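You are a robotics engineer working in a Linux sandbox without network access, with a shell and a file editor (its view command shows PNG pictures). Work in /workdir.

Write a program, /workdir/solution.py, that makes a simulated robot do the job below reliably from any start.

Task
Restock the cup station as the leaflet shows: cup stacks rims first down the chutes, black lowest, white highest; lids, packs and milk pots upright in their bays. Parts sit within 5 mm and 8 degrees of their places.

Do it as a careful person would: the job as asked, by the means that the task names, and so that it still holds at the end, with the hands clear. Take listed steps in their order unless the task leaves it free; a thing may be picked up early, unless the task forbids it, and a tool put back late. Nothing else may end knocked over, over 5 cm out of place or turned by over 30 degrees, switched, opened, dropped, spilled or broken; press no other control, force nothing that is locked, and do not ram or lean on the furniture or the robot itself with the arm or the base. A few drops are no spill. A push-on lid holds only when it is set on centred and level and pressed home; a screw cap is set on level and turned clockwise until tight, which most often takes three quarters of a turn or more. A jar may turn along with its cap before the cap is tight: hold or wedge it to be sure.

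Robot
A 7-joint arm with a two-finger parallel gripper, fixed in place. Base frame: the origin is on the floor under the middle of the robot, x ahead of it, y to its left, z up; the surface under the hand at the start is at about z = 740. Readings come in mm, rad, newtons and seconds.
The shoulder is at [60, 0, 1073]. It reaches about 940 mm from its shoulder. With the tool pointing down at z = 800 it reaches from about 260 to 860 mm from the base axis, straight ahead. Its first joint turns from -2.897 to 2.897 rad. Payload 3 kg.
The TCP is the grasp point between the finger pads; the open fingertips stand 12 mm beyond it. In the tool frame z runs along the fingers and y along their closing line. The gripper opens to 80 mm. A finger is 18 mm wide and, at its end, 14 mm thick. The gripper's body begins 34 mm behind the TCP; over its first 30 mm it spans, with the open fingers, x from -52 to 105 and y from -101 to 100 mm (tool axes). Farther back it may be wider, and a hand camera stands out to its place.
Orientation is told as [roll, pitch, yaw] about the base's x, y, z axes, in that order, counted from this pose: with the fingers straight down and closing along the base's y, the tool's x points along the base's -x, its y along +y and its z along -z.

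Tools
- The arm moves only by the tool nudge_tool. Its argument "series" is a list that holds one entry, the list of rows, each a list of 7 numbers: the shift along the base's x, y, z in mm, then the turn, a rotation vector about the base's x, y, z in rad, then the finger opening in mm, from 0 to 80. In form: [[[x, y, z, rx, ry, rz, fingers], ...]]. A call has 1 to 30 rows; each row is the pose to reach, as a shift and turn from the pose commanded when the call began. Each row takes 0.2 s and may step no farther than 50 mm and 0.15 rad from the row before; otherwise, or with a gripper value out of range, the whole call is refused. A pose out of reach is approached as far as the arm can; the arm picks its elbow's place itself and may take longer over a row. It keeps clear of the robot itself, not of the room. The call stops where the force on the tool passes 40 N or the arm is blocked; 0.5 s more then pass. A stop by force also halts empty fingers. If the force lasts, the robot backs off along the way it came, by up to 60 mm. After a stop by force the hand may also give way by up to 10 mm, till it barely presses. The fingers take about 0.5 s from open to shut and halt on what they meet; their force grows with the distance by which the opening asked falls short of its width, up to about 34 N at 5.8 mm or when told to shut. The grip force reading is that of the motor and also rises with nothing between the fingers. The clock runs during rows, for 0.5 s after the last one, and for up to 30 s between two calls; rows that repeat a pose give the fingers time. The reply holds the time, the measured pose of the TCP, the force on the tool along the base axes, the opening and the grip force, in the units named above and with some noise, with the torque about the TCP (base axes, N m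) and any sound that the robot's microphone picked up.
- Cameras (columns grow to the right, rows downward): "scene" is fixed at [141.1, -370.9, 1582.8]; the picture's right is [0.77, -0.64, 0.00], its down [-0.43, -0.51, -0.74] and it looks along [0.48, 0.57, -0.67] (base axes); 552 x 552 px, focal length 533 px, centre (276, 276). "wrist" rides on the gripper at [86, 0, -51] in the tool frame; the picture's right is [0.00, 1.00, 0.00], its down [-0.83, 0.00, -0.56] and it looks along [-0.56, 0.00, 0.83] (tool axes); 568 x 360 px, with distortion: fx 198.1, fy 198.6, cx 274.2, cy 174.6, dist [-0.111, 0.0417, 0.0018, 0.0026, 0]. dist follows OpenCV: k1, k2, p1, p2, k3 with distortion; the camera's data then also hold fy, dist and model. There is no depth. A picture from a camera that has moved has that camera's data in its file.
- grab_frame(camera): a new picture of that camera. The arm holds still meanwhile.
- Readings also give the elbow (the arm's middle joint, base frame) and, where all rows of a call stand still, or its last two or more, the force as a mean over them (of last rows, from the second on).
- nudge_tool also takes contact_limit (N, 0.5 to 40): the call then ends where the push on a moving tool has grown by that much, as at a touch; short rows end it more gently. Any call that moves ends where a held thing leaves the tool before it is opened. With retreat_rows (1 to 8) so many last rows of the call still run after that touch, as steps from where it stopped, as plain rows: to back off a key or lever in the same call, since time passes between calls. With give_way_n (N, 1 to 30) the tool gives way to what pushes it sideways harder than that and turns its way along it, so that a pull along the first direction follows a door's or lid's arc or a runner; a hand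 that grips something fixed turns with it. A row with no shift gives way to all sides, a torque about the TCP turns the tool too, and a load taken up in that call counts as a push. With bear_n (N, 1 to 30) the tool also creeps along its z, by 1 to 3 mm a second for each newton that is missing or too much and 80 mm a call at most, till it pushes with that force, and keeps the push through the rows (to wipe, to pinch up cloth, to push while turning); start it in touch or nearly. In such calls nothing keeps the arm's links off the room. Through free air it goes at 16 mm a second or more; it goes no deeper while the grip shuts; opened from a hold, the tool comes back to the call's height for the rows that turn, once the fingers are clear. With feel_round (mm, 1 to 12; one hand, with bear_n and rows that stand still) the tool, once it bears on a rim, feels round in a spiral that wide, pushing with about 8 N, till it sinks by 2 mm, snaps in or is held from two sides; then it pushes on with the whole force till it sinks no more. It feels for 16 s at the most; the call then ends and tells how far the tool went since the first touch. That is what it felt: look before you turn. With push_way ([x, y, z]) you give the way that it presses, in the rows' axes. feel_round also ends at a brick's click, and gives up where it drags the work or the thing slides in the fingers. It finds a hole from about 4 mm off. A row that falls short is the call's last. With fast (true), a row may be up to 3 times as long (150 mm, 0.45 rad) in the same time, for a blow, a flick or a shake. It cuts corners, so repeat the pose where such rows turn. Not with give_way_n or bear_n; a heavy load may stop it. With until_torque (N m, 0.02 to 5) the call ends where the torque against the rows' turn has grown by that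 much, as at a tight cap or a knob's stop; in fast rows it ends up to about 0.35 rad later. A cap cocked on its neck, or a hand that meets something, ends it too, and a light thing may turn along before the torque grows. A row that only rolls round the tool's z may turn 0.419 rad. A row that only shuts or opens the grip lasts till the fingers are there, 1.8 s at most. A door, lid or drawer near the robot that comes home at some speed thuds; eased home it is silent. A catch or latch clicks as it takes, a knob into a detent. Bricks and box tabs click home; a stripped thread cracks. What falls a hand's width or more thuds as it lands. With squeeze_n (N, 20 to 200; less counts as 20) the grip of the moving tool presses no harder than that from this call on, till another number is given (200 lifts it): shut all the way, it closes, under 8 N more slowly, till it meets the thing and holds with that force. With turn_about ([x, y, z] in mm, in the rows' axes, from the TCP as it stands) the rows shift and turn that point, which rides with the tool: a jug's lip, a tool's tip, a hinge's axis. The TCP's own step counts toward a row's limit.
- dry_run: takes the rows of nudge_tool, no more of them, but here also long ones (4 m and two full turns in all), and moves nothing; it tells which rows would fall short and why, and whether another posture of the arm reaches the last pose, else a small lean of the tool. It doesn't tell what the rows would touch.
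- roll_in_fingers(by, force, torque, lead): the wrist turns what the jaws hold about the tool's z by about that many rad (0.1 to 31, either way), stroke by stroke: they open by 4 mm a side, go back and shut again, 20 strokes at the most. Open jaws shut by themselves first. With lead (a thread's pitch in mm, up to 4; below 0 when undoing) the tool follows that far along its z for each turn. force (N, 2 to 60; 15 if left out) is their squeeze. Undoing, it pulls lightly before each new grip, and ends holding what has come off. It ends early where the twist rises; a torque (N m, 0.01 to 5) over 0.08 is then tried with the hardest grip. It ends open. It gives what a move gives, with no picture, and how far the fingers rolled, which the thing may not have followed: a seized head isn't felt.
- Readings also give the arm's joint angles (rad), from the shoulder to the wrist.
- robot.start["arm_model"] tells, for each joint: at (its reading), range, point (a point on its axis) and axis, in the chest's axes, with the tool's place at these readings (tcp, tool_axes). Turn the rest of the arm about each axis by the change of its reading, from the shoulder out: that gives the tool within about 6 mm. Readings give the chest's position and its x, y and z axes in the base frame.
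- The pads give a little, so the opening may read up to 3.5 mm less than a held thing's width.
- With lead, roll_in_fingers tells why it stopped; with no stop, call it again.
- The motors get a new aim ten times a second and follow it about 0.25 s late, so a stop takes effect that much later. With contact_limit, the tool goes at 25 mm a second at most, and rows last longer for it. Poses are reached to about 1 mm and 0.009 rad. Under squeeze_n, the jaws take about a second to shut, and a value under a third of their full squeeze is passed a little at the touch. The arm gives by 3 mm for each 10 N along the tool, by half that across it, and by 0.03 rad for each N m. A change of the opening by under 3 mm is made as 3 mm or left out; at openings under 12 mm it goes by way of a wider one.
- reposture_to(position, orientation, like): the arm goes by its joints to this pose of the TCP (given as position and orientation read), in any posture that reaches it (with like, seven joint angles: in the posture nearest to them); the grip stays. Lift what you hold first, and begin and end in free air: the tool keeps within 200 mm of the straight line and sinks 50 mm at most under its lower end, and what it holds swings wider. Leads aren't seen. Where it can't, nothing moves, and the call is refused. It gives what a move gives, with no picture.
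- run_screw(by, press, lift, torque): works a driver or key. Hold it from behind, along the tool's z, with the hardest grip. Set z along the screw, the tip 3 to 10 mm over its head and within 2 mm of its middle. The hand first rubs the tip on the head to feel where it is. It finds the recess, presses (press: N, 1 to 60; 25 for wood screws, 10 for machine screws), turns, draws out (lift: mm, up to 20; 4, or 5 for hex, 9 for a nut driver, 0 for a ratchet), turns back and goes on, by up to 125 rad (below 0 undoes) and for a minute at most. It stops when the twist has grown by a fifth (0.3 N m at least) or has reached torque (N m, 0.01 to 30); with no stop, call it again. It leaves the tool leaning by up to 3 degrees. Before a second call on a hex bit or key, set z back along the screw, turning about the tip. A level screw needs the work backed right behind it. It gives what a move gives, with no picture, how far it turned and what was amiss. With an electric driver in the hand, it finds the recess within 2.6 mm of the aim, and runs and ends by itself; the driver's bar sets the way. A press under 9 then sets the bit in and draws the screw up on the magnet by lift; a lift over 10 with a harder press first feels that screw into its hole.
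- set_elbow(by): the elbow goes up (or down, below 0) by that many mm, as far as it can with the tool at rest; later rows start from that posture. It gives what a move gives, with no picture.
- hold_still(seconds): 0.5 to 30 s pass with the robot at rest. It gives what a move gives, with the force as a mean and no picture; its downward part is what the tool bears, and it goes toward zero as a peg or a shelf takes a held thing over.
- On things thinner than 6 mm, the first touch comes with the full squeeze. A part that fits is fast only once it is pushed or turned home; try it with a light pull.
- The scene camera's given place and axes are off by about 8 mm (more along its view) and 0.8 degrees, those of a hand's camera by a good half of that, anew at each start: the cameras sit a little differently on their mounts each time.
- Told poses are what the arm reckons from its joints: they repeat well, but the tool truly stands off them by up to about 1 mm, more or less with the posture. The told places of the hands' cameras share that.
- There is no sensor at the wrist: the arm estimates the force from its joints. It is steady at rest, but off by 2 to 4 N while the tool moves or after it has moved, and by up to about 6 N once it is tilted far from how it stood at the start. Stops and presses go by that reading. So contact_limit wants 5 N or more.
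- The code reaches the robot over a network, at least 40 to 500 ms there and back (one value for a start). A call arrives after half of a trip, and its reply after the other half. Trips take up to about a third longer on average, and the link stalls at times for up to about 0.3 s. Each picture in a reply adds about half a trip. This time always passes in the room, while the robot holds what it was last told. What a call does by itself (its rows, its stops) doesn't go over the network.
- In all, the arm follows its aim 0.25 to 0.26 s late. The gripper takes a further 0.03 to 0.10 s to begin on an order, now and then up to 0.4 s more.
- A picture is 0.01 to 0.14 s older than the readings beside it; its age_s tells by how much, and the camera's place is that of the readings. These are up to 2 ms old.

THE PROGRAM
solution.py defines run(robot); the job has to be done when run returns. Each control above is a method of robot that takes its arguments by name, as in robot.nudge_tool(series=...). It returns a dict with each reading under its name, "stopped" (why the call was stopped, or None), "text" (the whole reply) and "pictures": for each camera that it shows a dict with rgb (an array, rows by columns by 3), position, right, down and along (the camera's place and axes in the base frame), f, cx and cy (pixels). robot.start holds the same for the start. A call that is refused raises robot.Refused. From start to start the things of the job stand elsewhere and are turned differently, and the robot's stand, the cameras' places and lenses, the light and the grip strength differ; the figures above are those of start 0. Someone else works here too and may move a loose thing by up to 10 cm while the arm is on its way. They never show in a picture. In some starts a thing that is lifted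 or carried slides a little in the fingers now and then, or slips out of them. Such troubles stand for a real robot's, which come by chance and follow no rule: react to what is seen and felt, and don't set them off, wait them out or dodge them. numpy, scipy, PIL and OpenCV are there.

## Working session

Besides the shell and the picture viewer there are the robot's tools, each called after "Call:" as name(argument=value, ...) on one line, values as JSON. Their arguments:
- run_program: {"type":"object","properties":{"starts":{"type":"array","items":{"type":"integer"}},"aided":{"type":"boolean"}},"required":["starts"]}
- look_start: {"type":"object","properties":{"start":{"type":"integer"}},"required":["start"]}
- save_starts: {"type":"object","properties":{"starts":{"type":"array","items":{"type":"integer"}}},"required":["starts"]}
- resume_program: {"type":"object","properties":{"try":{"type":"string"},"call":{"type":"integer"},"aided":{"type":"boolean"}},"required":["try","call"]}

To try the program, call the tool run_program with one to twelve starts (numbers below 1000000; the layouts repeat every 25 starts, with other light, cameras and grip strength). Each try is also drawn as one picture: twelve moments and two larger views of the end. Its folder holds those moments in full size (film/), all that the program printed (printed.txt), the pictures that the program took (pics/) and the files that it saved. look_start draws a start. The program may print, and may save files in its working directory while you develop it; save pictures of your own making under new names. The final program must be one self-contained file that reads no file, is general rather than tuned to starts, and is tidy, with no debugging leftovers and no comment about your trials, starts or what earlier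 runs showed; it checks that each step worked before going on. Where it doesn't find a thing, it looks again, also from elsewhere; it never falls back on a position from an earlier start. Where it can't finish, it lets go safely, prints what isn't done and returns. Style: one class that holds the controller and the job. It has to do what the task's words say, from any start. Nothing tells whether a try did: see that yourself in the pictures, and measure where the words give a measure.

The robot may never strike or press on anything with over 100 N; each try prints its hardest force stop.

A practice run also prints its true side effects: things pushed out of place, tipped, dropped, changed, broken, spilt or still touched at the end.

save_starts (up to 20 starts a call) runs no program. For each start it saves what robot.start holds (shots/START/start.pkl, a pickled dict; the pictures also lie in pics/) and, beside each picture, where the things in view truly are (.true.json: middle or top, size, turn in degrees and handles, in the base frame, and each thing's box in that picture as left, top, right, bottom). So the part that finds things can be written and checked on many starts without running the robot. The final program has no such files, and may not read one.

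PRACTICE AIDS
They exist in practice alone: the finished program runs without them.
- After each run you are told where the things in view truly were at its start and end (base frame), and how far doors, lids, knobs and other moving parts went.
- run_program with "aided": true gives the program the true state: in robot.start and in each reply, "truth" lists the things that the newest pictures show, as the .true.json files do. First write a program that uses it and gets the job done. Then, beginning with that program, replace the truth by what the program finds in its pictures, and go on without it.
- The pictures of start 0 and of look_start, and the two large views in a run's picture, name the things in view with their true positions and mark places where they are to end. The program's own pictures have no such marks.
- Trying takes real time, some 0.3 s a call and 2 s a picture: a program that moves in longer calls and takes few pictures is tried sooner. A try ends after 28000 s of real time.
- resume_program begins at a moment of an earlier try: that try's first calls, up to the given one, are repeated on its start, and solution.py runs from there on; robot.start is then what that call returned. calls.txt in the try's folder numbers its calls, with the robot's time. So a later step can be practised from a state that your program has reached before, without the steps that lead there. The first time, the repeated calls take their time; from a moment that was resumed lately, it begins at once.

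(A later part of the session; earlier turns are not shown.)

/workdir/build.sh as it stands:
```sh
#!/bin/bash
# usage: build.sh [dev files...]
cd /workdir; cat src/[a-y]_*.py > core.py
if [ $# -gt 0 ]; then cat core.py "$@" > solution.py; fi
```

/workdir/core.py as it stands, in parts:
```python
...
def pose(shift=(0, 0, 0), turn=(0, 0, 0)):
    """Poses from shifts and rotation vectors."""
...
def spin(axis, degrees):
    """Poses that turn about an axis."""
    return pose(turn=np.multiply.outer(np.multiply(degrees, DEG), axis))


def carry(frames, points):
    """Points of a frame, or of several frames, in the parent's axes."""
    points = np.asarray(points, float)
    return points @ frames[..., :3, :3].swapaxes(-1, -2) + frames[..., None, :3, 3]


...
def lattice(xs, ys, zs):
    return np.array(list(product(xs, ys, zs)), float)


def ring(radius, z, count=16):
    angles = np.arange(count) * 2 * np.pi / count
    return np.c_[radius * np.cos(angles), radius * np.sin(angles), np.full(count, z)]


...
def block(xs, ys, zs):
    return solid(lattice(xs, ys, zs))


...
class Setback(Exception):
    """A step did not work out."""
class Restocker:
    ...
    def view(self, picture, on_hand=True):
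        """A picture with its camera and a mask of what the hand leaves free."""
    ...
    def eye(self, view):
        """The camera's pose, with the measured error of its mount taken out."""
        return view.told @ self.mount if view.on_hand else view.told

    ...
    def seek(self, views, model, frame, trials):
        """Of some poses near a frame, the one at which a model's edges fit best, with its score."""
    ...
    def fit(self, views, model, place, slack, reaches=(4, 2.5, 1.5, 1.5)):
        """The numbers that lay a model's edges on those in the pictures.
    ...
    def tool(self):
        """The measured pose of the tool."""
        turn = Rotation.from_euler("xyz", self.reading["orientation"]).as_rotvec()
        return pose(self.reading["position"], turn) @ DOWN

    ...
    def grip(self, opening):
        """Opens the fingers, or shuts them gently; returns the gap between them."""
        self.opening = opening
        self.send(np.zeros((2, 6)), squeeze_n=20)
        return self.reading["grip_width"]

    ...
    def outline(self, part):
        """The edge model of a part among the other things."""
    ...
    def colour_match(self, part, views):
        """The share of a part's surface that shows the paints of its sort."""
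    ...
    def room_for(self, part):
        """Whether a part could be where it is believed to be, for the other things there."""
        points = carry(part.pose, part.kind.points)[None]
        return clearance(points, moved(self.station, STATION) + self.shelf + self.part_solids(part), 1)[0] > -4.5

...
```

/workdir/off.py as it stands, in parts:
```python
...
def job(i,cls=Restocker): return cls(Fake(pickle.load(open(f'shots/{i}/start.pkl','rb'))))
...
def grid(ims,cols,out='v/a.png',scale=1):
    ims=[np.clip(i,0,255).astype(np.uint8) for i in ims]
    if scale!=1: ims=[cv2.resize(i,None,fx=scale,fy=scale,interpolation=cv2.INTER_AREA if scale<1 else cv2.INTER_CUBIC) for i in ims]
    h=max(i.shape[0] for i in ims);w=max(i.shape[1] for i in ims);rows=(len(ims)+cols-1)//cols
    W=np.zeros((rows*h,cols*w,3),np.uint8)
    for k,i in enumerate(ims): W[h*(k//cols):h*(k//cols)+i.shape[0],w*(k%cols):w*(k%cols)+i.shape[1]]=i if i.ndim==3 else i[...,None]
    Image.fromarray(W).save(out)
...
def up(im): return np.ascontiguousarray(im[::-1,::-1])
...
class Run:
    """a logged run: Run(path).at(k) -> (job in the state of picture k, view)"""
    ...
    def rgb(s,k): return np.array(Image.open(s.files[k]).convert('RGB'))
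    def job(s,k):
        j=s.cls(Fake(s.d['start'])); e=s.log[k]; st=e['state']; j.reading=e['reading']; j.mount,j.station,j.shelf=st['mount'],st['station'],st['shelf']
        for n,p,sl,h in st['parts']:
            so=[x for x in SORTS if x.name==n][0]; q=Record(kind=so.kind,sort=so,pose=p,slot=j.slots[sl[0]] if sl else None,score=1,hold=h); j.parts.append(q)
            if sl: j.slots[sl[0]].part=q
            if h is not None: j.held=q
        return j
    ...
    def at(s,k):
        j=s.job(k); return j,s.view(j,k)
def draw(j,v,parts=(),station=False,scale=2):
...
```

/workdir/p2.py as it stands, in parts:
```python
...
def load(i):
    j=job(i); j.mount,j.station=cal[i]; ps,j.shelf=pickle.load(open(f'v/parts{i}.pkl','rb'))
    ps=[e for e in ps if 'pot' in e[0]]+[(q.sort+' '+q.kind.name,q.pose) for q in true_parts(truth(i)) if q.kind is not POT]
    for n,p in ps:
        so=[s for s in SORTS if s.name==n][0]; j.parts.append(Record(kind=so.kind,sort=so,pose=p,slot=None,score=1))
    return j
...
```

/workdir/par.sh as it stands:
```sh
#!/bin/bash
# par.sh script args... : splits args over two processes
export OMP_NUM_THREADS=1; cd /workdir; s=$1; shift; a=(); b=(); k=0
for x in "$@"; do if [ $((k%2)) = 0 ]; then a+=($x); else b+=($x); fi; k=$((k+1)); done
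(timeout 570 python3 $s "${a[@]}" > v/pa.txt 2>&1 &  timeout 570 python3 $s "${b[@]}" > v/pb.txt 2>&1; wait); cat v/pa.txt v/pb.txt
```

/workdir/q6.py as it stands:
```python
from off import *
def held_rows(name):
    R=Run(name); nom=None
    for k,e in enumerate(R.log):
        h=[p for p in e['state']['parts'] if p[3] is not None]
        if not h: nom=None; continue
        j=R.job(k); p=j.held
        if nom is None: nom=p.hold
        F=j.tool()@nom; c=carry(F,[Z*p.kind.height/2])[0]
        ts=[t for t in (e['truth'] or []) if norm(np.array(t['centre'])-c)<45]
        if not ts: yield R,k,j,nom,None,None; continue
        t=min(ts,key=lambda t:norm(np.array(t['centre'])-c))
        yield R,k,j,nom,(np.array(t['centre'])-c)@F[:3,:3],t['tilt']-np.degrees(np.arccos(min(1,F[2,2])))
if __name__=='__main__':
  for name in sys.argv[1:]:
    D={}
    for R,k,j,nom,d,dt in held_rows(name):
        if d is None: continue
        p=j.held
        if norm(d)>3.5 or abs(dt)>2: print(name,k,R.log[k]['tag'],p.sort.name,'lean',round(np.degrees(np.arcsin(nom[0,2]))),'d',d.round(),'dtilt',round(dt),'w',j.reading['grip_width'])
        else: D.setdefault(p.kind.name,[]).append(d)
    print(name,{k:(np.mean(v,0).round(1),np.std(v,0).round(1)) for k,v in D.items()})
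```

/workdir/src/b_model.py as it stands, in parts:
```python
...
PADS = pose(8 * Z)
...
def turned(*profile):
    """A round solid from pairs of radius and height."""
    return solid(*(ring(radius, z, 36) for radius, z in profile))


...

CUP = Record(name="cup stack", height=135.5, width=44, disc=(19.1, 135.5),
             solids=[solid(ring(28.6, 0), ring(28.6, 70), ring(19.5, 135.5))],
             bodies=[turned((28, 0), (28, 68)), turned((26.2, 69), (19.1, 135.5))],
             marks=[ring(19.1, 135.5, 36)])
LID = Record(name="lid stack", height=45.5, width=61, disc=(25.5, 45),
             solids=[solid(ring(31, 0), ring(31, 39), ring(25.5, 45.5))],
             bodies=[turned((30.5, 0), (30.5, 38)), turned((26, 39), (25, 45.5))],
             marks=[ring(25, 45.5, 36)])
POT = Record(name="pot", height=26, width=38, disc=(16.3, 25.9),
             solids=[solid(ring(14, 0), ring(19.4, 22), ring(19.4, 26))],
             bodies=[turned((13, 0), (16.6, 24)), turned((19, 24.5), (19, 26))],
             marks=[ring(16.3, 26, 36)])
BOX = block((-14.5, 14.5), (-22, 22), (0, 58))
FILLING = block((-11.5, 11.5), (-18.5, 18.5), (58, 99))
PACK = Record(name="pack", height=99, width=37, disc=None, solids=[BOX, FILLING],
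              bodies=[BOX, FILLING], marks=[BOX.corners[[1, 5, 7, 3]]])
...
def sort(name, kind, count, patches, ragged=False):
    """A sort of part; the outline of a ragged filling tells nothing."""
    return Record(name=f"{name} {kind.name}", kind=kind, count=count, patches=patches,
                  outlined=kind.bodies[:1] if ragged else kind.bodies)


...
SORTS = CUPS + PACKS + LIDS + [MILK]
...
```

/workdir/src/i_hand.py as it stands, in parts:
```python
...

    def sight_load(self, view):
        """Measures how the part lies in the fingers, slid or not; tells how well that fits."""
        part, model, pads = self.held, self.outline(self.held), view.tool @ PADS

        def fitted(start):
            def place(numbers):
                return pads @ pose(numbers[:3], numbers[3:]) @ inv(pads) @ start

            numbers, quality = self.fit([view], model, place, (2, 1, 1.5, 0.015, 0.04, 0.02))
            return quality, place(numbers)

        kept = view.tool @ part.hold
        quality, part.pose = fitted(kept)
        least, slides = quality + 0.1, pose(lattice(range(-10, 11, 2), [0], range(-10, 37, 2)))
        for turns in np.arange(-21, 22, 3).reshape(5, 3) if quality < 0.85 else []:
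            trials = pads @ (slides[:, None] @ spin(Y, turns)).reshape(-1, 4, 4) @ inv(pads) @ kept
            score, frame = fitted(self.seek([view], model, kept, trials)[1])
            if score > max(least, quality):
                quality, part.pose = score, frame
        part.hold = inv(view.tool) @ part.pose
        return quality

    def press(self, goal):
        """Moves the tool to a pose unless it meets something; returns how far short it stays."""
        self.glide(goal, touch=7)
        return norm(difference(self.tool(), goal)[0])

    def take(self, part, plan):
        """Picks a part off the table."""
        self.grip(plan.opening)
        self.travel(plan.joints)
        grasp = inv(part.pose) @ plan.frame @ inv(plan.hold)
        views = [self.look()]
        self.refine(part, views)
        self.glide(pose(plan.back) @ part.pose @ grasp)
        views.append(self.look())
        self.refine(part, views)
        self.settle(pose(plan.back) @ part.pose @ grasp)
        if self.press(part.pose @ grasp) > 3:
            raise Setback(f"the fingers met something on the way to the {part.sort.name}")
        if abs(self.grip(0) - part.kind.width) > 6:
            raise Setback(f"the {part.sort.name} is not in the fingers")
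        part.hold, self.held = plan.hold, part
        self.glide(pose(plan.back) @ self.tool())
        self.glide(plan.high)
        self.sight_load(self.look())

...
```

View /workdir/v/a.png

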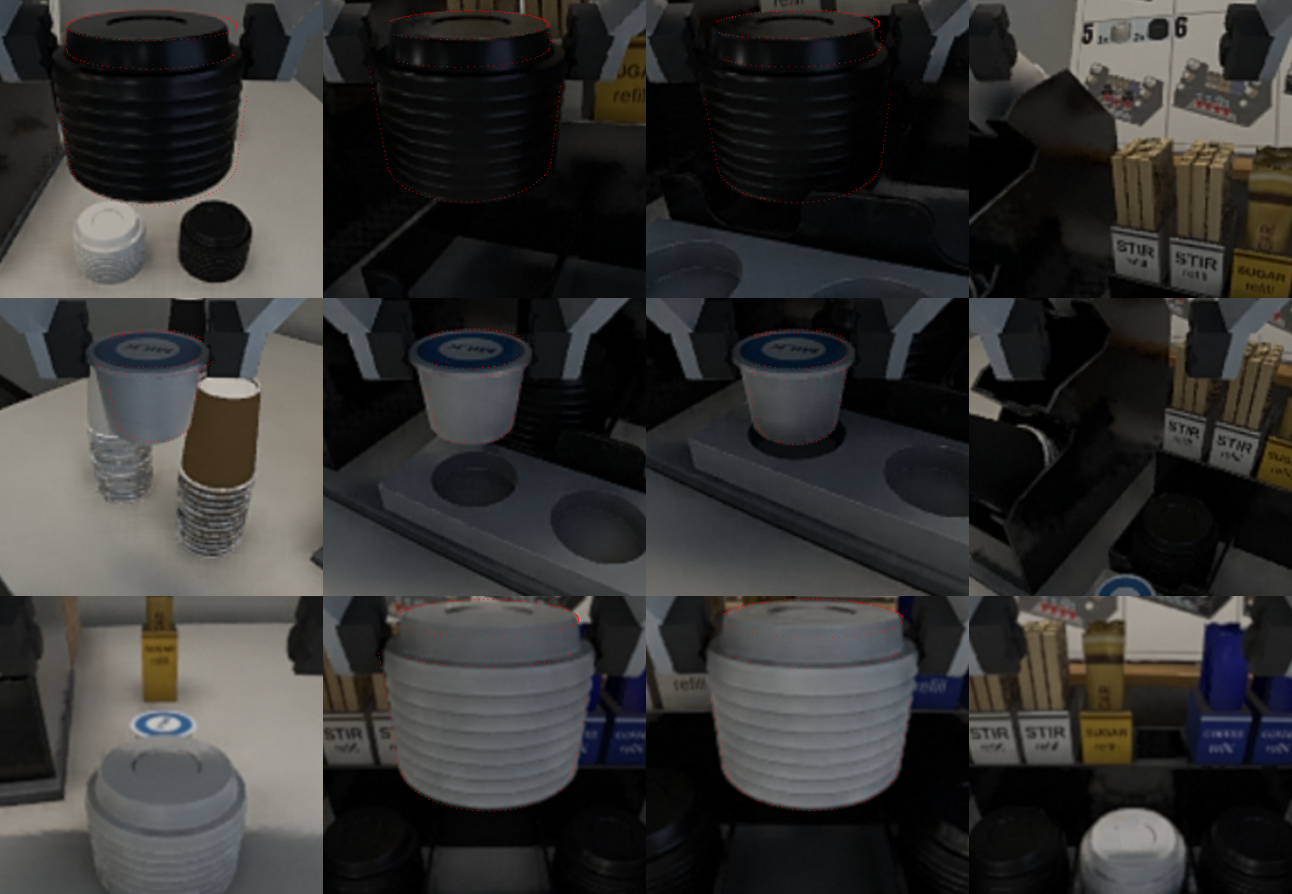

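```bash
cd /workdir; python3 - <<'E'
s=open('src/b_model.py').read()
s=s.replace("bodies=[turned((30.5, 0), (30.5, 38)), turned((26, 39), (25, 45.5))]","bodies=[turned((30.2, 0), (30.4, 38)), turned((26.9, 39), (25, 45.5))]")
s=s.replace("""height=26, width=38, disc=(16.3, 25.9)""","""height=26, width=38, disc=(16.7, 25.9)""")
s=s.replace("bodies=[turned((13, 0), (16.6, 24)), turned((19, 24.5), (19, 26))]","bodies=[turned((14.1, 0), (17.3, 24.5)), turned((18.7, 25.2), (18.8, 26))]")
s=s.replace("marks=[ring(16.3, 26, 36)]","marks=[ring(16.75, 26, 36)]")
s=s.replace("BOX = block((-14.5, 14.5), (-22, 22), (0, 58))","BOX = block((-14.25, 14.25), (-21.65, 21.65), (0, 58))")
s=s.replace('CUP = Record(name="cup stack", height=135.5, width=44,','CUP = Record(name="cup stack", height=135.5, width=44, taper=0.214,')
s=s.replace('height=45.5, width=61,','height=45.5, width=61, taper=0,').replace('height=26, width=38,','height=26, width=38, taper=0,').replace('height=99, width=37,','height=99, width=37, taper=0,')
open('src/b_model.py','w').write(s)
s=open('src/i_hand.py').read()
a=s.index('    def sight_load('); b=s.index('    def press(')
s=s[:a]+'''    def sight_load(self, view):
        """Measures how the part lies in the fingers; tells how well that fits the picture.

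        It may have slid along its axis or swung round the pads since it was gripped.
        """
        part, model, pads = self.held, self.outline(self.held), view.tool @ PADS

        def fitted(start, slide, swing):
            def place(numbers):
                frame = pads @ pose(turn=numbers[3:]) @ inv(pads) @ start
                return pose(numbers[:3] @ ways) @ frame

            ways = np.array([np.cross(pads[:3, 1], start[:3, 2]), pads[:3, 1], start[:3, 2]])
            numbers, quality = self.fit([view], model, place, (0.6, 0.8, slide, 0.006, swing, 0.01))
            return quality, place(numbers)

        kept = view.tool @ part.grip
        quality, part.pose = fitted(kept, 0.25, 0.012)
        slides = np.arange(-6, 0.3 * part.kind.height, 1.5)
        narrowed = part.gap - self.reading["grip_width"]
        slides = slides[(np.abs(slides * part.kind.taper - narrowed) < 0.9) | (part.kind.taper == 0)]
        least, sunk = quality + 0.12, kept @ pose(np.outer(-slides, Z))
        for turns in np.arange(-24, 25).reshape(7, 7) if least < 1 and len(slides) else []:
            trials = (pads @ spin(Y, turns) @ inv(pads))[:, None] @ sunk
            score, frame = fitted(self.seek([view], model, kept, trials.reshape(-1, 4, 4))[1], 1, 0.03)
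            if score > max(least, quality):
                quality, part.pose = score, frame
                part.grip, part.gap = inv(view.tool) @ frame, self.reading["grip_width"]
        part.hold = inv(view.tool) @ part.pose
        return quality

'''+s[b:]
s=s.replace("""        if abs(self.grip(0) - part.kind.width) > 6:
            raise Setback(f"the {part.sort.name} is not in the fingers")
        part.hold, self.held = plan.hold, part
""","""        part.gap = self.grip(0)
        if abs(part.gap - part.kind.width) > 6:
            raise Setback(f"the {part.sort.name} is not in the fingers")
        part.hold = part.grip = plan.hold
        self.held = part
""")
open('src/i_hand.py','w').write(s)
E
./build.sh
cat > q9.py <<'E'
from q6 import *
for name in sys.argv[1:]:
    D={}; last=None; Q={}
    for R,k,j,nom,d,dt in held_rows(name):
        p=j.held
        if nom is not last: last=nom; grip,gap=nom,(j.reading['grip_width'] if p.kind is not CUP else 43.1-.214*(inv(nom)@PADS)[2,3]+.214*110)
        if 'put' in R.log[k]['tag']: continue
        p.grip,p.gap=grip,gap; v=R.view(j,k); q=j.sight_load(v); ch=p.grip is not grip; grip,gap=p.grip,p.gap
        F=v.tool@nom; c=carry(F,[Z*p.kind.height/2])[0]; e=(carry(p.pose,[Z*p.kind.height/2])[0]-c)@F[:3,:3]; et=np.degrees(np.arccos(min(1,p.pose[2,2]))-np.arccos(min(1,F[2,2])))
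        Q.setdefault(p.sort.name,[]).append(q)
        if d is None: d,dt=np.zeros(3),0
        if ch or norm((e-d)[[0,2]])>2.2 or abs(et-dt)>2.2 or q<.5: print(name[4:],k,p.sort.name,'lean',round(np.degrees(np.arcsin(nom[0,2]))),'CH'*ch,round(q,2),'est',e.round(1),round(et),'true',d.round(),round(dt))
        else: D.setdefault(p.kind.name[:3],[]).append(e-d)
    print(name,*[f'{k}{np.mean(v,0).round(1)}±{np.std(v,0).round(1)}' for k,v in D.items()])
E
./par.sh q9.py 011_start1 012_start{2,3,13,15,22,23}
```

```text
start1 28 brown cup stack lean 15  0.8 est [ 0.8  0.5 -0.5] 1 true [-2.  1. -0.] 0
start1 29 brown cup stack lean 15  0.81 est [ 0.9  0.5 -0.1] 1 true [-2.  0.  1.] 0
start1 88 stirrer pack lean 0 CH 0.77 est [ -0.1   0.5 -23.9] 0 true [ -1.   0. -23.] 1
start1 119 coffee pack lean -10 CH 0.3 est [ 3.9 -0.5 -2.7] 9 true [0. 0. 0.] 0
011_start1 cup[ 0.7  0.5 -0.2]±[1.  0.5 0.2] pac[ 0.3  0.4 -0.1]±[0.6 0.6 0.7]
start3 17 black cup stack lean 30 CH 0.82 est [-0.1  1.  -1.9] 0 true [-1.  0. -0.] 0
start3 52 brown cup stack lean 45 CH 0.73 est [11.2 -0.4 -0.9] 16 true [ 8. -0. -1.] 13
start3 53 brown cup stack lean 45 CH 0.9 est [10.8  0.  -2.1] 15 true [ 8. -0.  0.] 13
start3 54 brown cup stack lean 45  0.77 est [10.8 -0.1 -2.2] 15 true [7. 0. 0.] 13
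start3 55 brown cup stack lean 45  0.73 est [10.4  0.  -2.3] 15 true [ 7. -0. -0.] 13
start3 56 brown cup stack lean 45  0.39 est [10.4  0.4 -2.2] 15 true [ 7. -0.  0.] 14
start3 57 brown cup stack lean 45  0.55 est [ 9.8  0.3 -2.4] 15 true [ 8.  1. -0.] 15
012_start3 cup[ 0.2 -0.1 -0.4]±[0.3 0.5 0.6]
start15 18 black cup stack lean 30 CH 0.65 est [ -2.3   0.9 -10.6] -2 true [-3. -1. -7.] -1
start15 19 black cup stack lean 30 CH 0.86 est [-2.5  1.5 -8.4] -2 true [-3. -1. -7.] -1
start15 94 black lid stack lean -20  0.53 est [-0.2  0.4 -0.2] -1 true [ 3.  0. -0.] 0
start15 95 black lid stack lean -20  0.49 est [ 0.6  0.8 -0.2] -1 true [ 2. -0. -1.] 0
start15 100 black lid stack lean 30  0.48 est [-0.4  1.2 -0. ] 1 true [-1.  0. -0.] 0
start15 101 black lid stack lean 30 CH 0.59 est [-0.1  0.1 -3.2] 2 true [-2.  0. -1.] -1
start15 102 black lid stack lean 30  0.59 est [-0.1  0.6 -3.4] 2 true [-2.  1.  0.] 0
start15 134 milk pot lean 0 CH 0.89 est [-0.7  1.5 -1.5] 1 true [0. 0. 0.] 0
012_start15 cup[ 0.2  1.5 -0. ]±[0.6 0.8 0.5] pac[ 0.4  0.9 -0.2]±[0.8 0.7 0.3] lid[-0.9  1.2 -0.3]±[0. 0. 0.] pot[-0.5  1.2 -0.2]±[0.3 0.7 0.4]
start23 38 black cup stack lean 60 CH 0.9 est [ 1.1  0.7 -2. ] 1 true [-2.  1.  0.] 1
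start23 39 black cup stack lean 60  0.77 est [ 1.2  1.6 -2.2] 2 true [-2.  1. -0.] 0
start23 40 black cup stack lean 60 CH 0.7 est [-2.1  1.2 -5.1] -2 true [-1. -0. -1.] -1
start23 41 black cup stack lean 60  0.69 est [-2.6  1.6 -5. ] -2 true [-1.  1. -1.] 1
start23 42 black cup stack lean 60 CH 0.56 est [ 6.6  1.6 -2.4] 8 true [0. 0. 0.] 3
start23 43 black cup stack lean 60 CH 0.66 est [ 3.2  1.6 -3.9] 5 true [ 0.  1. -1.] 3
start23 44 black cup stack lean 60  0.69 est [ 2.9  0.4 -3.9] 5 true [ 1.  0. -0.] 5
start23 45 black cup stack lean 60  0.74 est [ 2.9  1.6 -4.1] 5 true [ 2. -0. -1.] 6
012_start23 cup[ 0.2  1.  -0.3]±[1.  0.4 0.4]
start2 31 white cup stack lean 15 CH 0.7 est [ 0.4  1.2 -0.8] 0 true [-0. -0. -1.] 0
start2 58 white cup stack lean 45 CH 0.62 est [-3.7  0.2 -3.5] -5 true [-2. -1. -1.] -2
start2 59 white cup stack lean 45  0.54 est [-4.7 -0.  -3.3] -6 true [-3. -0. -1.] -3
012_start2 cup[ 0.4  0.6 -0.2]±[0.7 0.7 0.7]
start13 17 black cup stack lean 45 CH 0.84 est [4.8 0.1 0.1] 5 true [-1.  0.  0.] 1
start13 18 black cup stack lean 45 CH 0.91 est [7.1 0.5 0.1] 7 true [-2.  1.  1.] 0
start13 19 black cup stack lean 45  0.9 est [ 7.   0.6 -0.1] 7 true [-2.  0.  0.] -1
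start13 20 black cup stack lean 45  0.87 est [8.5 0.3 0.1] 8 true [-2.  0.  1.] -1
start13 21 black cup stack lean 45 CH 0.82 est [-3.1  0.6 -2.7] -5 true [-3.  1.  1.] -3
start13 22 black cup stack lean 45  0.83 est [-3.3  0.8 -2.3] -6 true [-4.  1.  1.] -5
start13 23 black cup stack lean 45  0.8 est [-3.9  0.9 -2.2] -7 true [-5.  1.  1.] -5
start13 24 black cup stack lean 45 CH 0.81 est [-4.4  1.  -2.7] -7 true [-5.  1.  2.] -5
start13 31 brown cup stack lean 30 CH 0.87 est [-0.1  0.8 -1.7] -1 true [-1.  0. -0.] 0
start13 50 brown cup stack lean 30 CH 0.59 est [ 2.4  1.  -6.4] 4 true [-3.  1. -3.] 2
start13 51 brown cup stack lean 30 CH 0.82 est [-0.9  0.3 -5.8] 1 true [-2. -0. -4.] 1
start13 78 sugar pack lean 0 CH 0.99 est [ 0.   1.4 -1.9] 0 true [-1.  0. -0.] 1
start13 80 sugar pack lean 0 CH 0.67 est [ -7.1   1.8 -23.8] 5 true [-1.  1. -0.] 0
start13 98 coffee pack lean -10 CH 0.99 est [ 1.4  0.5 -1.3] 0 true [ 1.  0. -0.] 0
start13 100 coffee pack lean -10  0.27 est [ 1.3  0.8 -1.3] 1 true [-0. -0. -0.] 0
start13 107 black lid stack lean -20  0.44 est [ 1.   0.3 -0.5] -1 true [ 2.  1. -1.] 0
start13 141 milk pot lean 0 CH 0.9 est [-0.5  0.6  1.5] 1 true [0. 0. 0.] 0
start13 148 milk pot lean -15 CH 0.54 est [ 0.3  1.  -2.9] 2 true [0. 0. 0.] 0
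start13 149 milk pot lean -15 CH 0.76 est [-1.   0.4 -2.4] -2 true [0. 0. 0.] 0
012_start13 cup[ 0.3  0.1 -0.4]±[0.5 0.6 0.7] pac[ 0.4  0.4 -0.4]±[0.5 0.3 0.5] lid[-0.1  0.3 -0.2]±[0.6 0.3 0.2] pot[-0.2  0.6  0.2]±[0.5 0.4 0.4]
start22 19 black cup stack lean 30 CH 0.89 est [-1.   1.8 -1.6] 0 true [-1. -0. -0.] 0
start22 49 brown cup stack lean 45 CH 0.81 est [-1.3  1.3  0.8] -2 true [-1.  0. -0.] -2
012_start22 cup[-0.2  1.2 -0.2]±[0.6 0.6 0.5]
```

```bash
cd /workdir; cat > q8.py <<'E'
from off import *
ims=[]
for name,ks in (('012_start13',(17,78,80,100)),('012_start13',(98,148,149)),('012_start23',(38,))):
    R=Run(name)
    for k in ks:
        k%=len(R.log); j,v=R.at(k); print(k,R.log[k]['tag'],end='; ')
        ims.append(up(draw(j,v,[j.held] if j.held else [],scale=2))[110:560,400:780])
grid(ims,4,scale=0.85)
E
python3 q8.py; grep -A12 '^\[75\]' runs/012_start13/notes.txt | cut -c1-100
```

```text
17 0 take; 78 8 take; 80 8 aim; 100 11 aim; 98 11 take; 148 18 aim; 149 18 aim; 38 3 take; 
```

View /workdir/v/a.png

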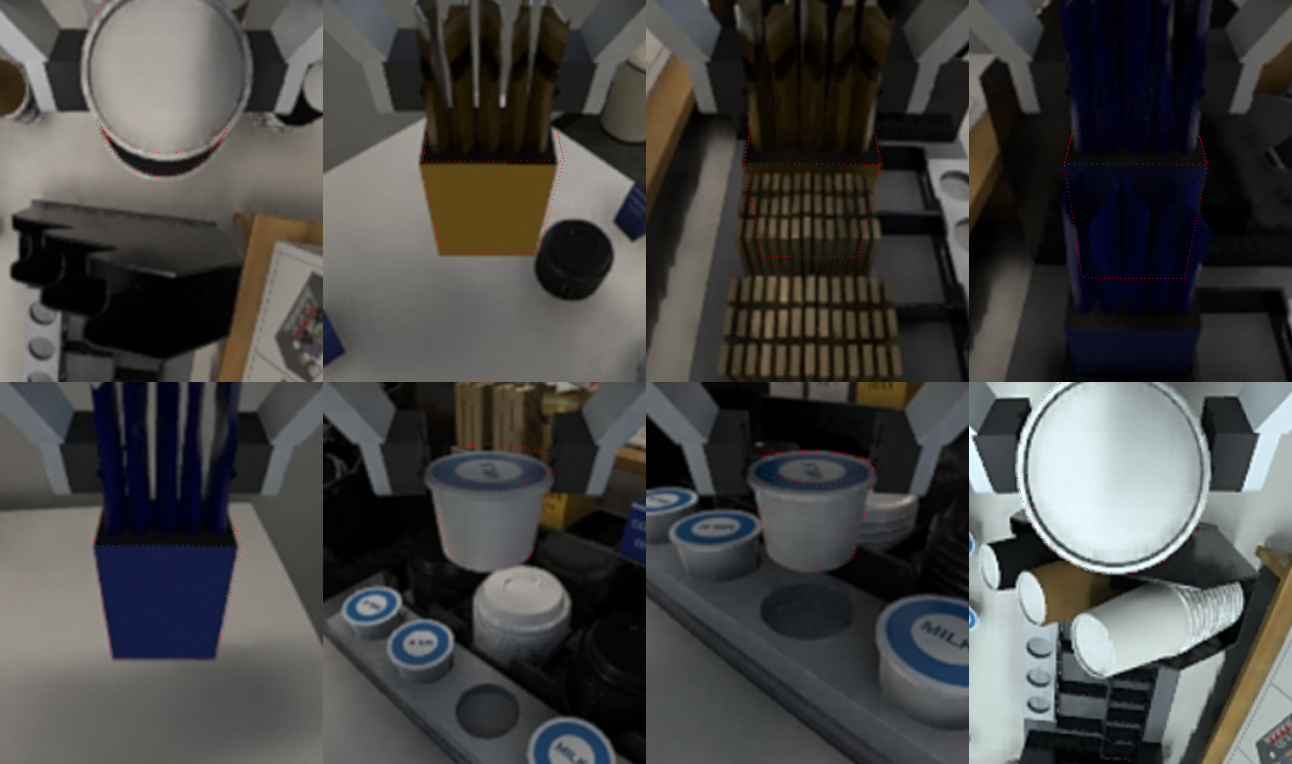

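```bash
cd /workdir; cat > q10.py <<'E'
from off import *
# reports loose things whose true place jumped between pictures while not held
for name in sys.argv[1:]:
    R=Run(name); seen={}
    for k,e in enumerate(R.log):
        j=R.job(k); T=e['truth'] or []
        for p in j.parts:
            if p is j.held or p.slot or p.kind is POT: continue
            c=carry(p.pose,[Z*p.kind.height/2])[0]; ts=[t for t in T if t['name'].split()[0]==p.sort.name.split()[0] and p.kind.name.split()[0] in t['name']]
            if len(ts)==p.sort.count and min(norm(np.array(t['centre'])-c) for t in ts)>8 and p.sort.name not in seen:
                seen[p.sort.name]=1; print(name,k,e['tag'],p.sort.name,c.round(),[t['centre'] for t in ts],'tool',j.tool()[:3,3].round(),'prev',R.log[k-1]['tag'],R.log[k-1]['reading']['position'])
E
python3 q10.py 011_start1 012_start{2,3,13,15,22,23}
cat > q8.py <<'E'
from off import *
R=Run('012_start15')
grid([up(R.rgb(k)) for k in (104,105,106,25,38,128)],3,scale=0.72)
E
python3 q8.py
```

```text
012_start15 106 14 take white lid stack [588. 176. 763.] [[646.0, 148.0, 763.0]] tool [591. 176. 832.] prev 14 take [589.2, 177.8, 946.9]
```

View /workdir/v/a.png

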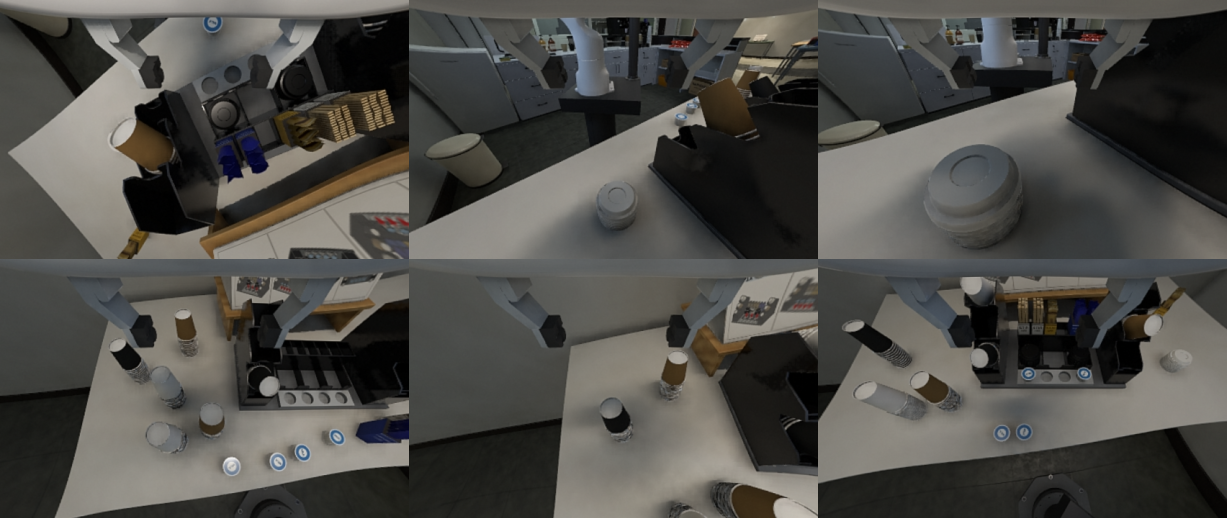

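```bash
cd /workdir; cat > q11.py <<'E'
from off import *
rng=np.random.default_rng(0); out=[]
sh=pose(lattice((-3,-1.5,0,1.5,3),(-3,-1.5,0,1.5,3),[0]))
for name in sys.argv[1:]:
    R=Run(name)
    for k,e in enumerate(R.log):
        if not e['tag'].endswith('take') or any(p[3] is not None for p in e['state']['parts']): continue
        j,v=R.at(k)
        if j.reading['grip_width']<5 or (name=='012_start15' and k>=106): continue
        for p in j.parts:
            if p.slot: continue
            d=norm(carry(p.pose,[Z*p.kind.height/2])[0]-j.eye(v)[:3,3]); m=j.outline(p); n=len(m(v,p.pose))
            if n<12 or d>520: continue
            s,f=j.seek([v],m,p.pose,sh@p.pose); keep=p.pose; p.pose=f; c=j.colour_match(p,[v])
            a=rng.uniform(0,6.28); p.pose=pose(rng.uniform(25,90)*np.array([np.cos(a),np.sin(a),0]))@keep
            s2=c2=np.nan
            if j.room_for(p) and len(m(v,p.pose))>=n*.6: s2,p.pose=j.seek([v],m,p.pose,sh@p.pose); c2=j.colour_match(p,[v])
            p.pose=keep; out.append((p.sort.name,n,d,s,c,s2,c2,name,k))
pickle.dump(out,open(f'v/q11_{sys.argv[1]}.pkl','wb'))
E
./par.sh q11.py 011_start1 012_start{2,3,13,15,22,23}; cat > q12.py <<'E'
from off import *
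o=sum([pickle.load(open(f,'rb')) for f in glob.glob('v/q11_*.pkl')],[])
for so in SORTS:
  for lo,hi in ((12,35),(35,999)):
    A=np.array([e[1:7] for e in o if e[0]==so.name and lo<=e[1]<hi])
    if len(A): print(f'{so.name:16s}',lo,len(A),'true',np.percentile(A[:,2],[0,2,10,50]),'col',np.percentile(A[:,3],[2,10]),'false',np.nanpercentile(A[:,4],[50,90,100]))
print(sorted([(round(e[3],2),e[0],e[1],round(e[2]),e[7][4:],e[8]) for e in o if e[1]>=35])[:10])
E
python3 q12.py | sed 's/np.float64//g'
```

```text
black cup stack  12 6 true [0.55 0.55 0.56 0.7 ] col [0. 0.] false [0.1  0.14 0.15]
black cup stack  35 67 true [0.5  0.53 0.6  0.71] col [0.05 0.68] false [0.09 0.25 0.63]
brown cup stack  12 10 true [0.17 0.18 0.18 0.55] col [0. 0.] false [0.07 0.38 0.51]
brown cup stack  35 87 true [0.06 0.48 0.56 0.7 ] col [0. 0.] false [0.09 0.24 0.42]
white cup stack  12 11 true [0.3  0.3  0.3  0.62] col [0. 0.] false [0.22 0.33 0.37]
white cup stack  35 103 true [0.3  0.39 0.48 0.62] col [0. 0.] false [0.09 0.21 0.35]
stirrer pack     12 1 true [0.91 0.91 0.91 0.91] col [1. 1.] false [0. 0. 0.]
stirrer pack     35 27 true [0.49 0.51 0.54 0.68] col [0.17 0.47] false [0.14 0.28 0.32]
sugar pack       12 7 true [0.58 0.59 0.64 0.81] col [0. 0.] false [0.23 0.42 0.52]
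sugar pack       35 39 true [0.76 0.76 0.78 0.88] col [0.15 0.73] false [0.14 0.21 0.38]
coffee pack      12 6 true [0.68 0.68 0.68 0.85] col [0.1 0.5] false [0.06 0.06 0.06]
coffee pack      35 37 true [0.72 0.73 0.86 0.92] col [0.76 0.83] false [0.14 0.27 0.35]
black lid stack  12 3 true [0.63 0.63 0.64 0.69] col [0. 0.] false [0.1  0.18 0.19]
black lid stack  35 54 true [0.57 0.62 0.65 0.77] col [0.   0.17] false [0.11 0.21 0.24]
white lid stack  12 3 true [0.1  0.12 0.22 0.73] col [0. 0.] false [nan nan nan]
white lid stack  35 41 true [0.45 0.49 0.56 0.72] col [0.   0.76] false [0.14 0.24 0.27]
milk pot         12 27 true [0.02 0.04 0.44 0.78] col [0. 0.] false [0.11 0.18 0.21]
milk pot         35 177 true [0.14 0.59 0.77 0.85] col [0.1  0.69] false [0.11 0.22 0.44]
[((0.06), 'brown cup stack', 41, 428, 'start1', 36), ((0.14), 'milk pot', 47, 504, 'start22', 15), ((0.3), 'white cup stack', 83, 230, 'start3', 16), ((0.37), 'milk pot', 65, 252, 'start15', 85), ((0.39), 'white cup stack', 36, 252, 'start1', 27), ((0.39), 'white cup stack', 147, 230, 'start1', 46), ((0.4), 'white cup stack', 145, 308, 'start3', 29), ((0.41), 'white cup stack', 86, 398, 'start1', 45), ((0.41), 'white cup stack', 108, 241, 'start15', 16), ((0.44), 'brown cup stack', 121, 367, 'start13', 15)]
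numpy/lib/_nanfunctions_impl.py:1406: RuntimeWarning: All-NaN slice encountered
  return _nanquantile_unchecked(
```

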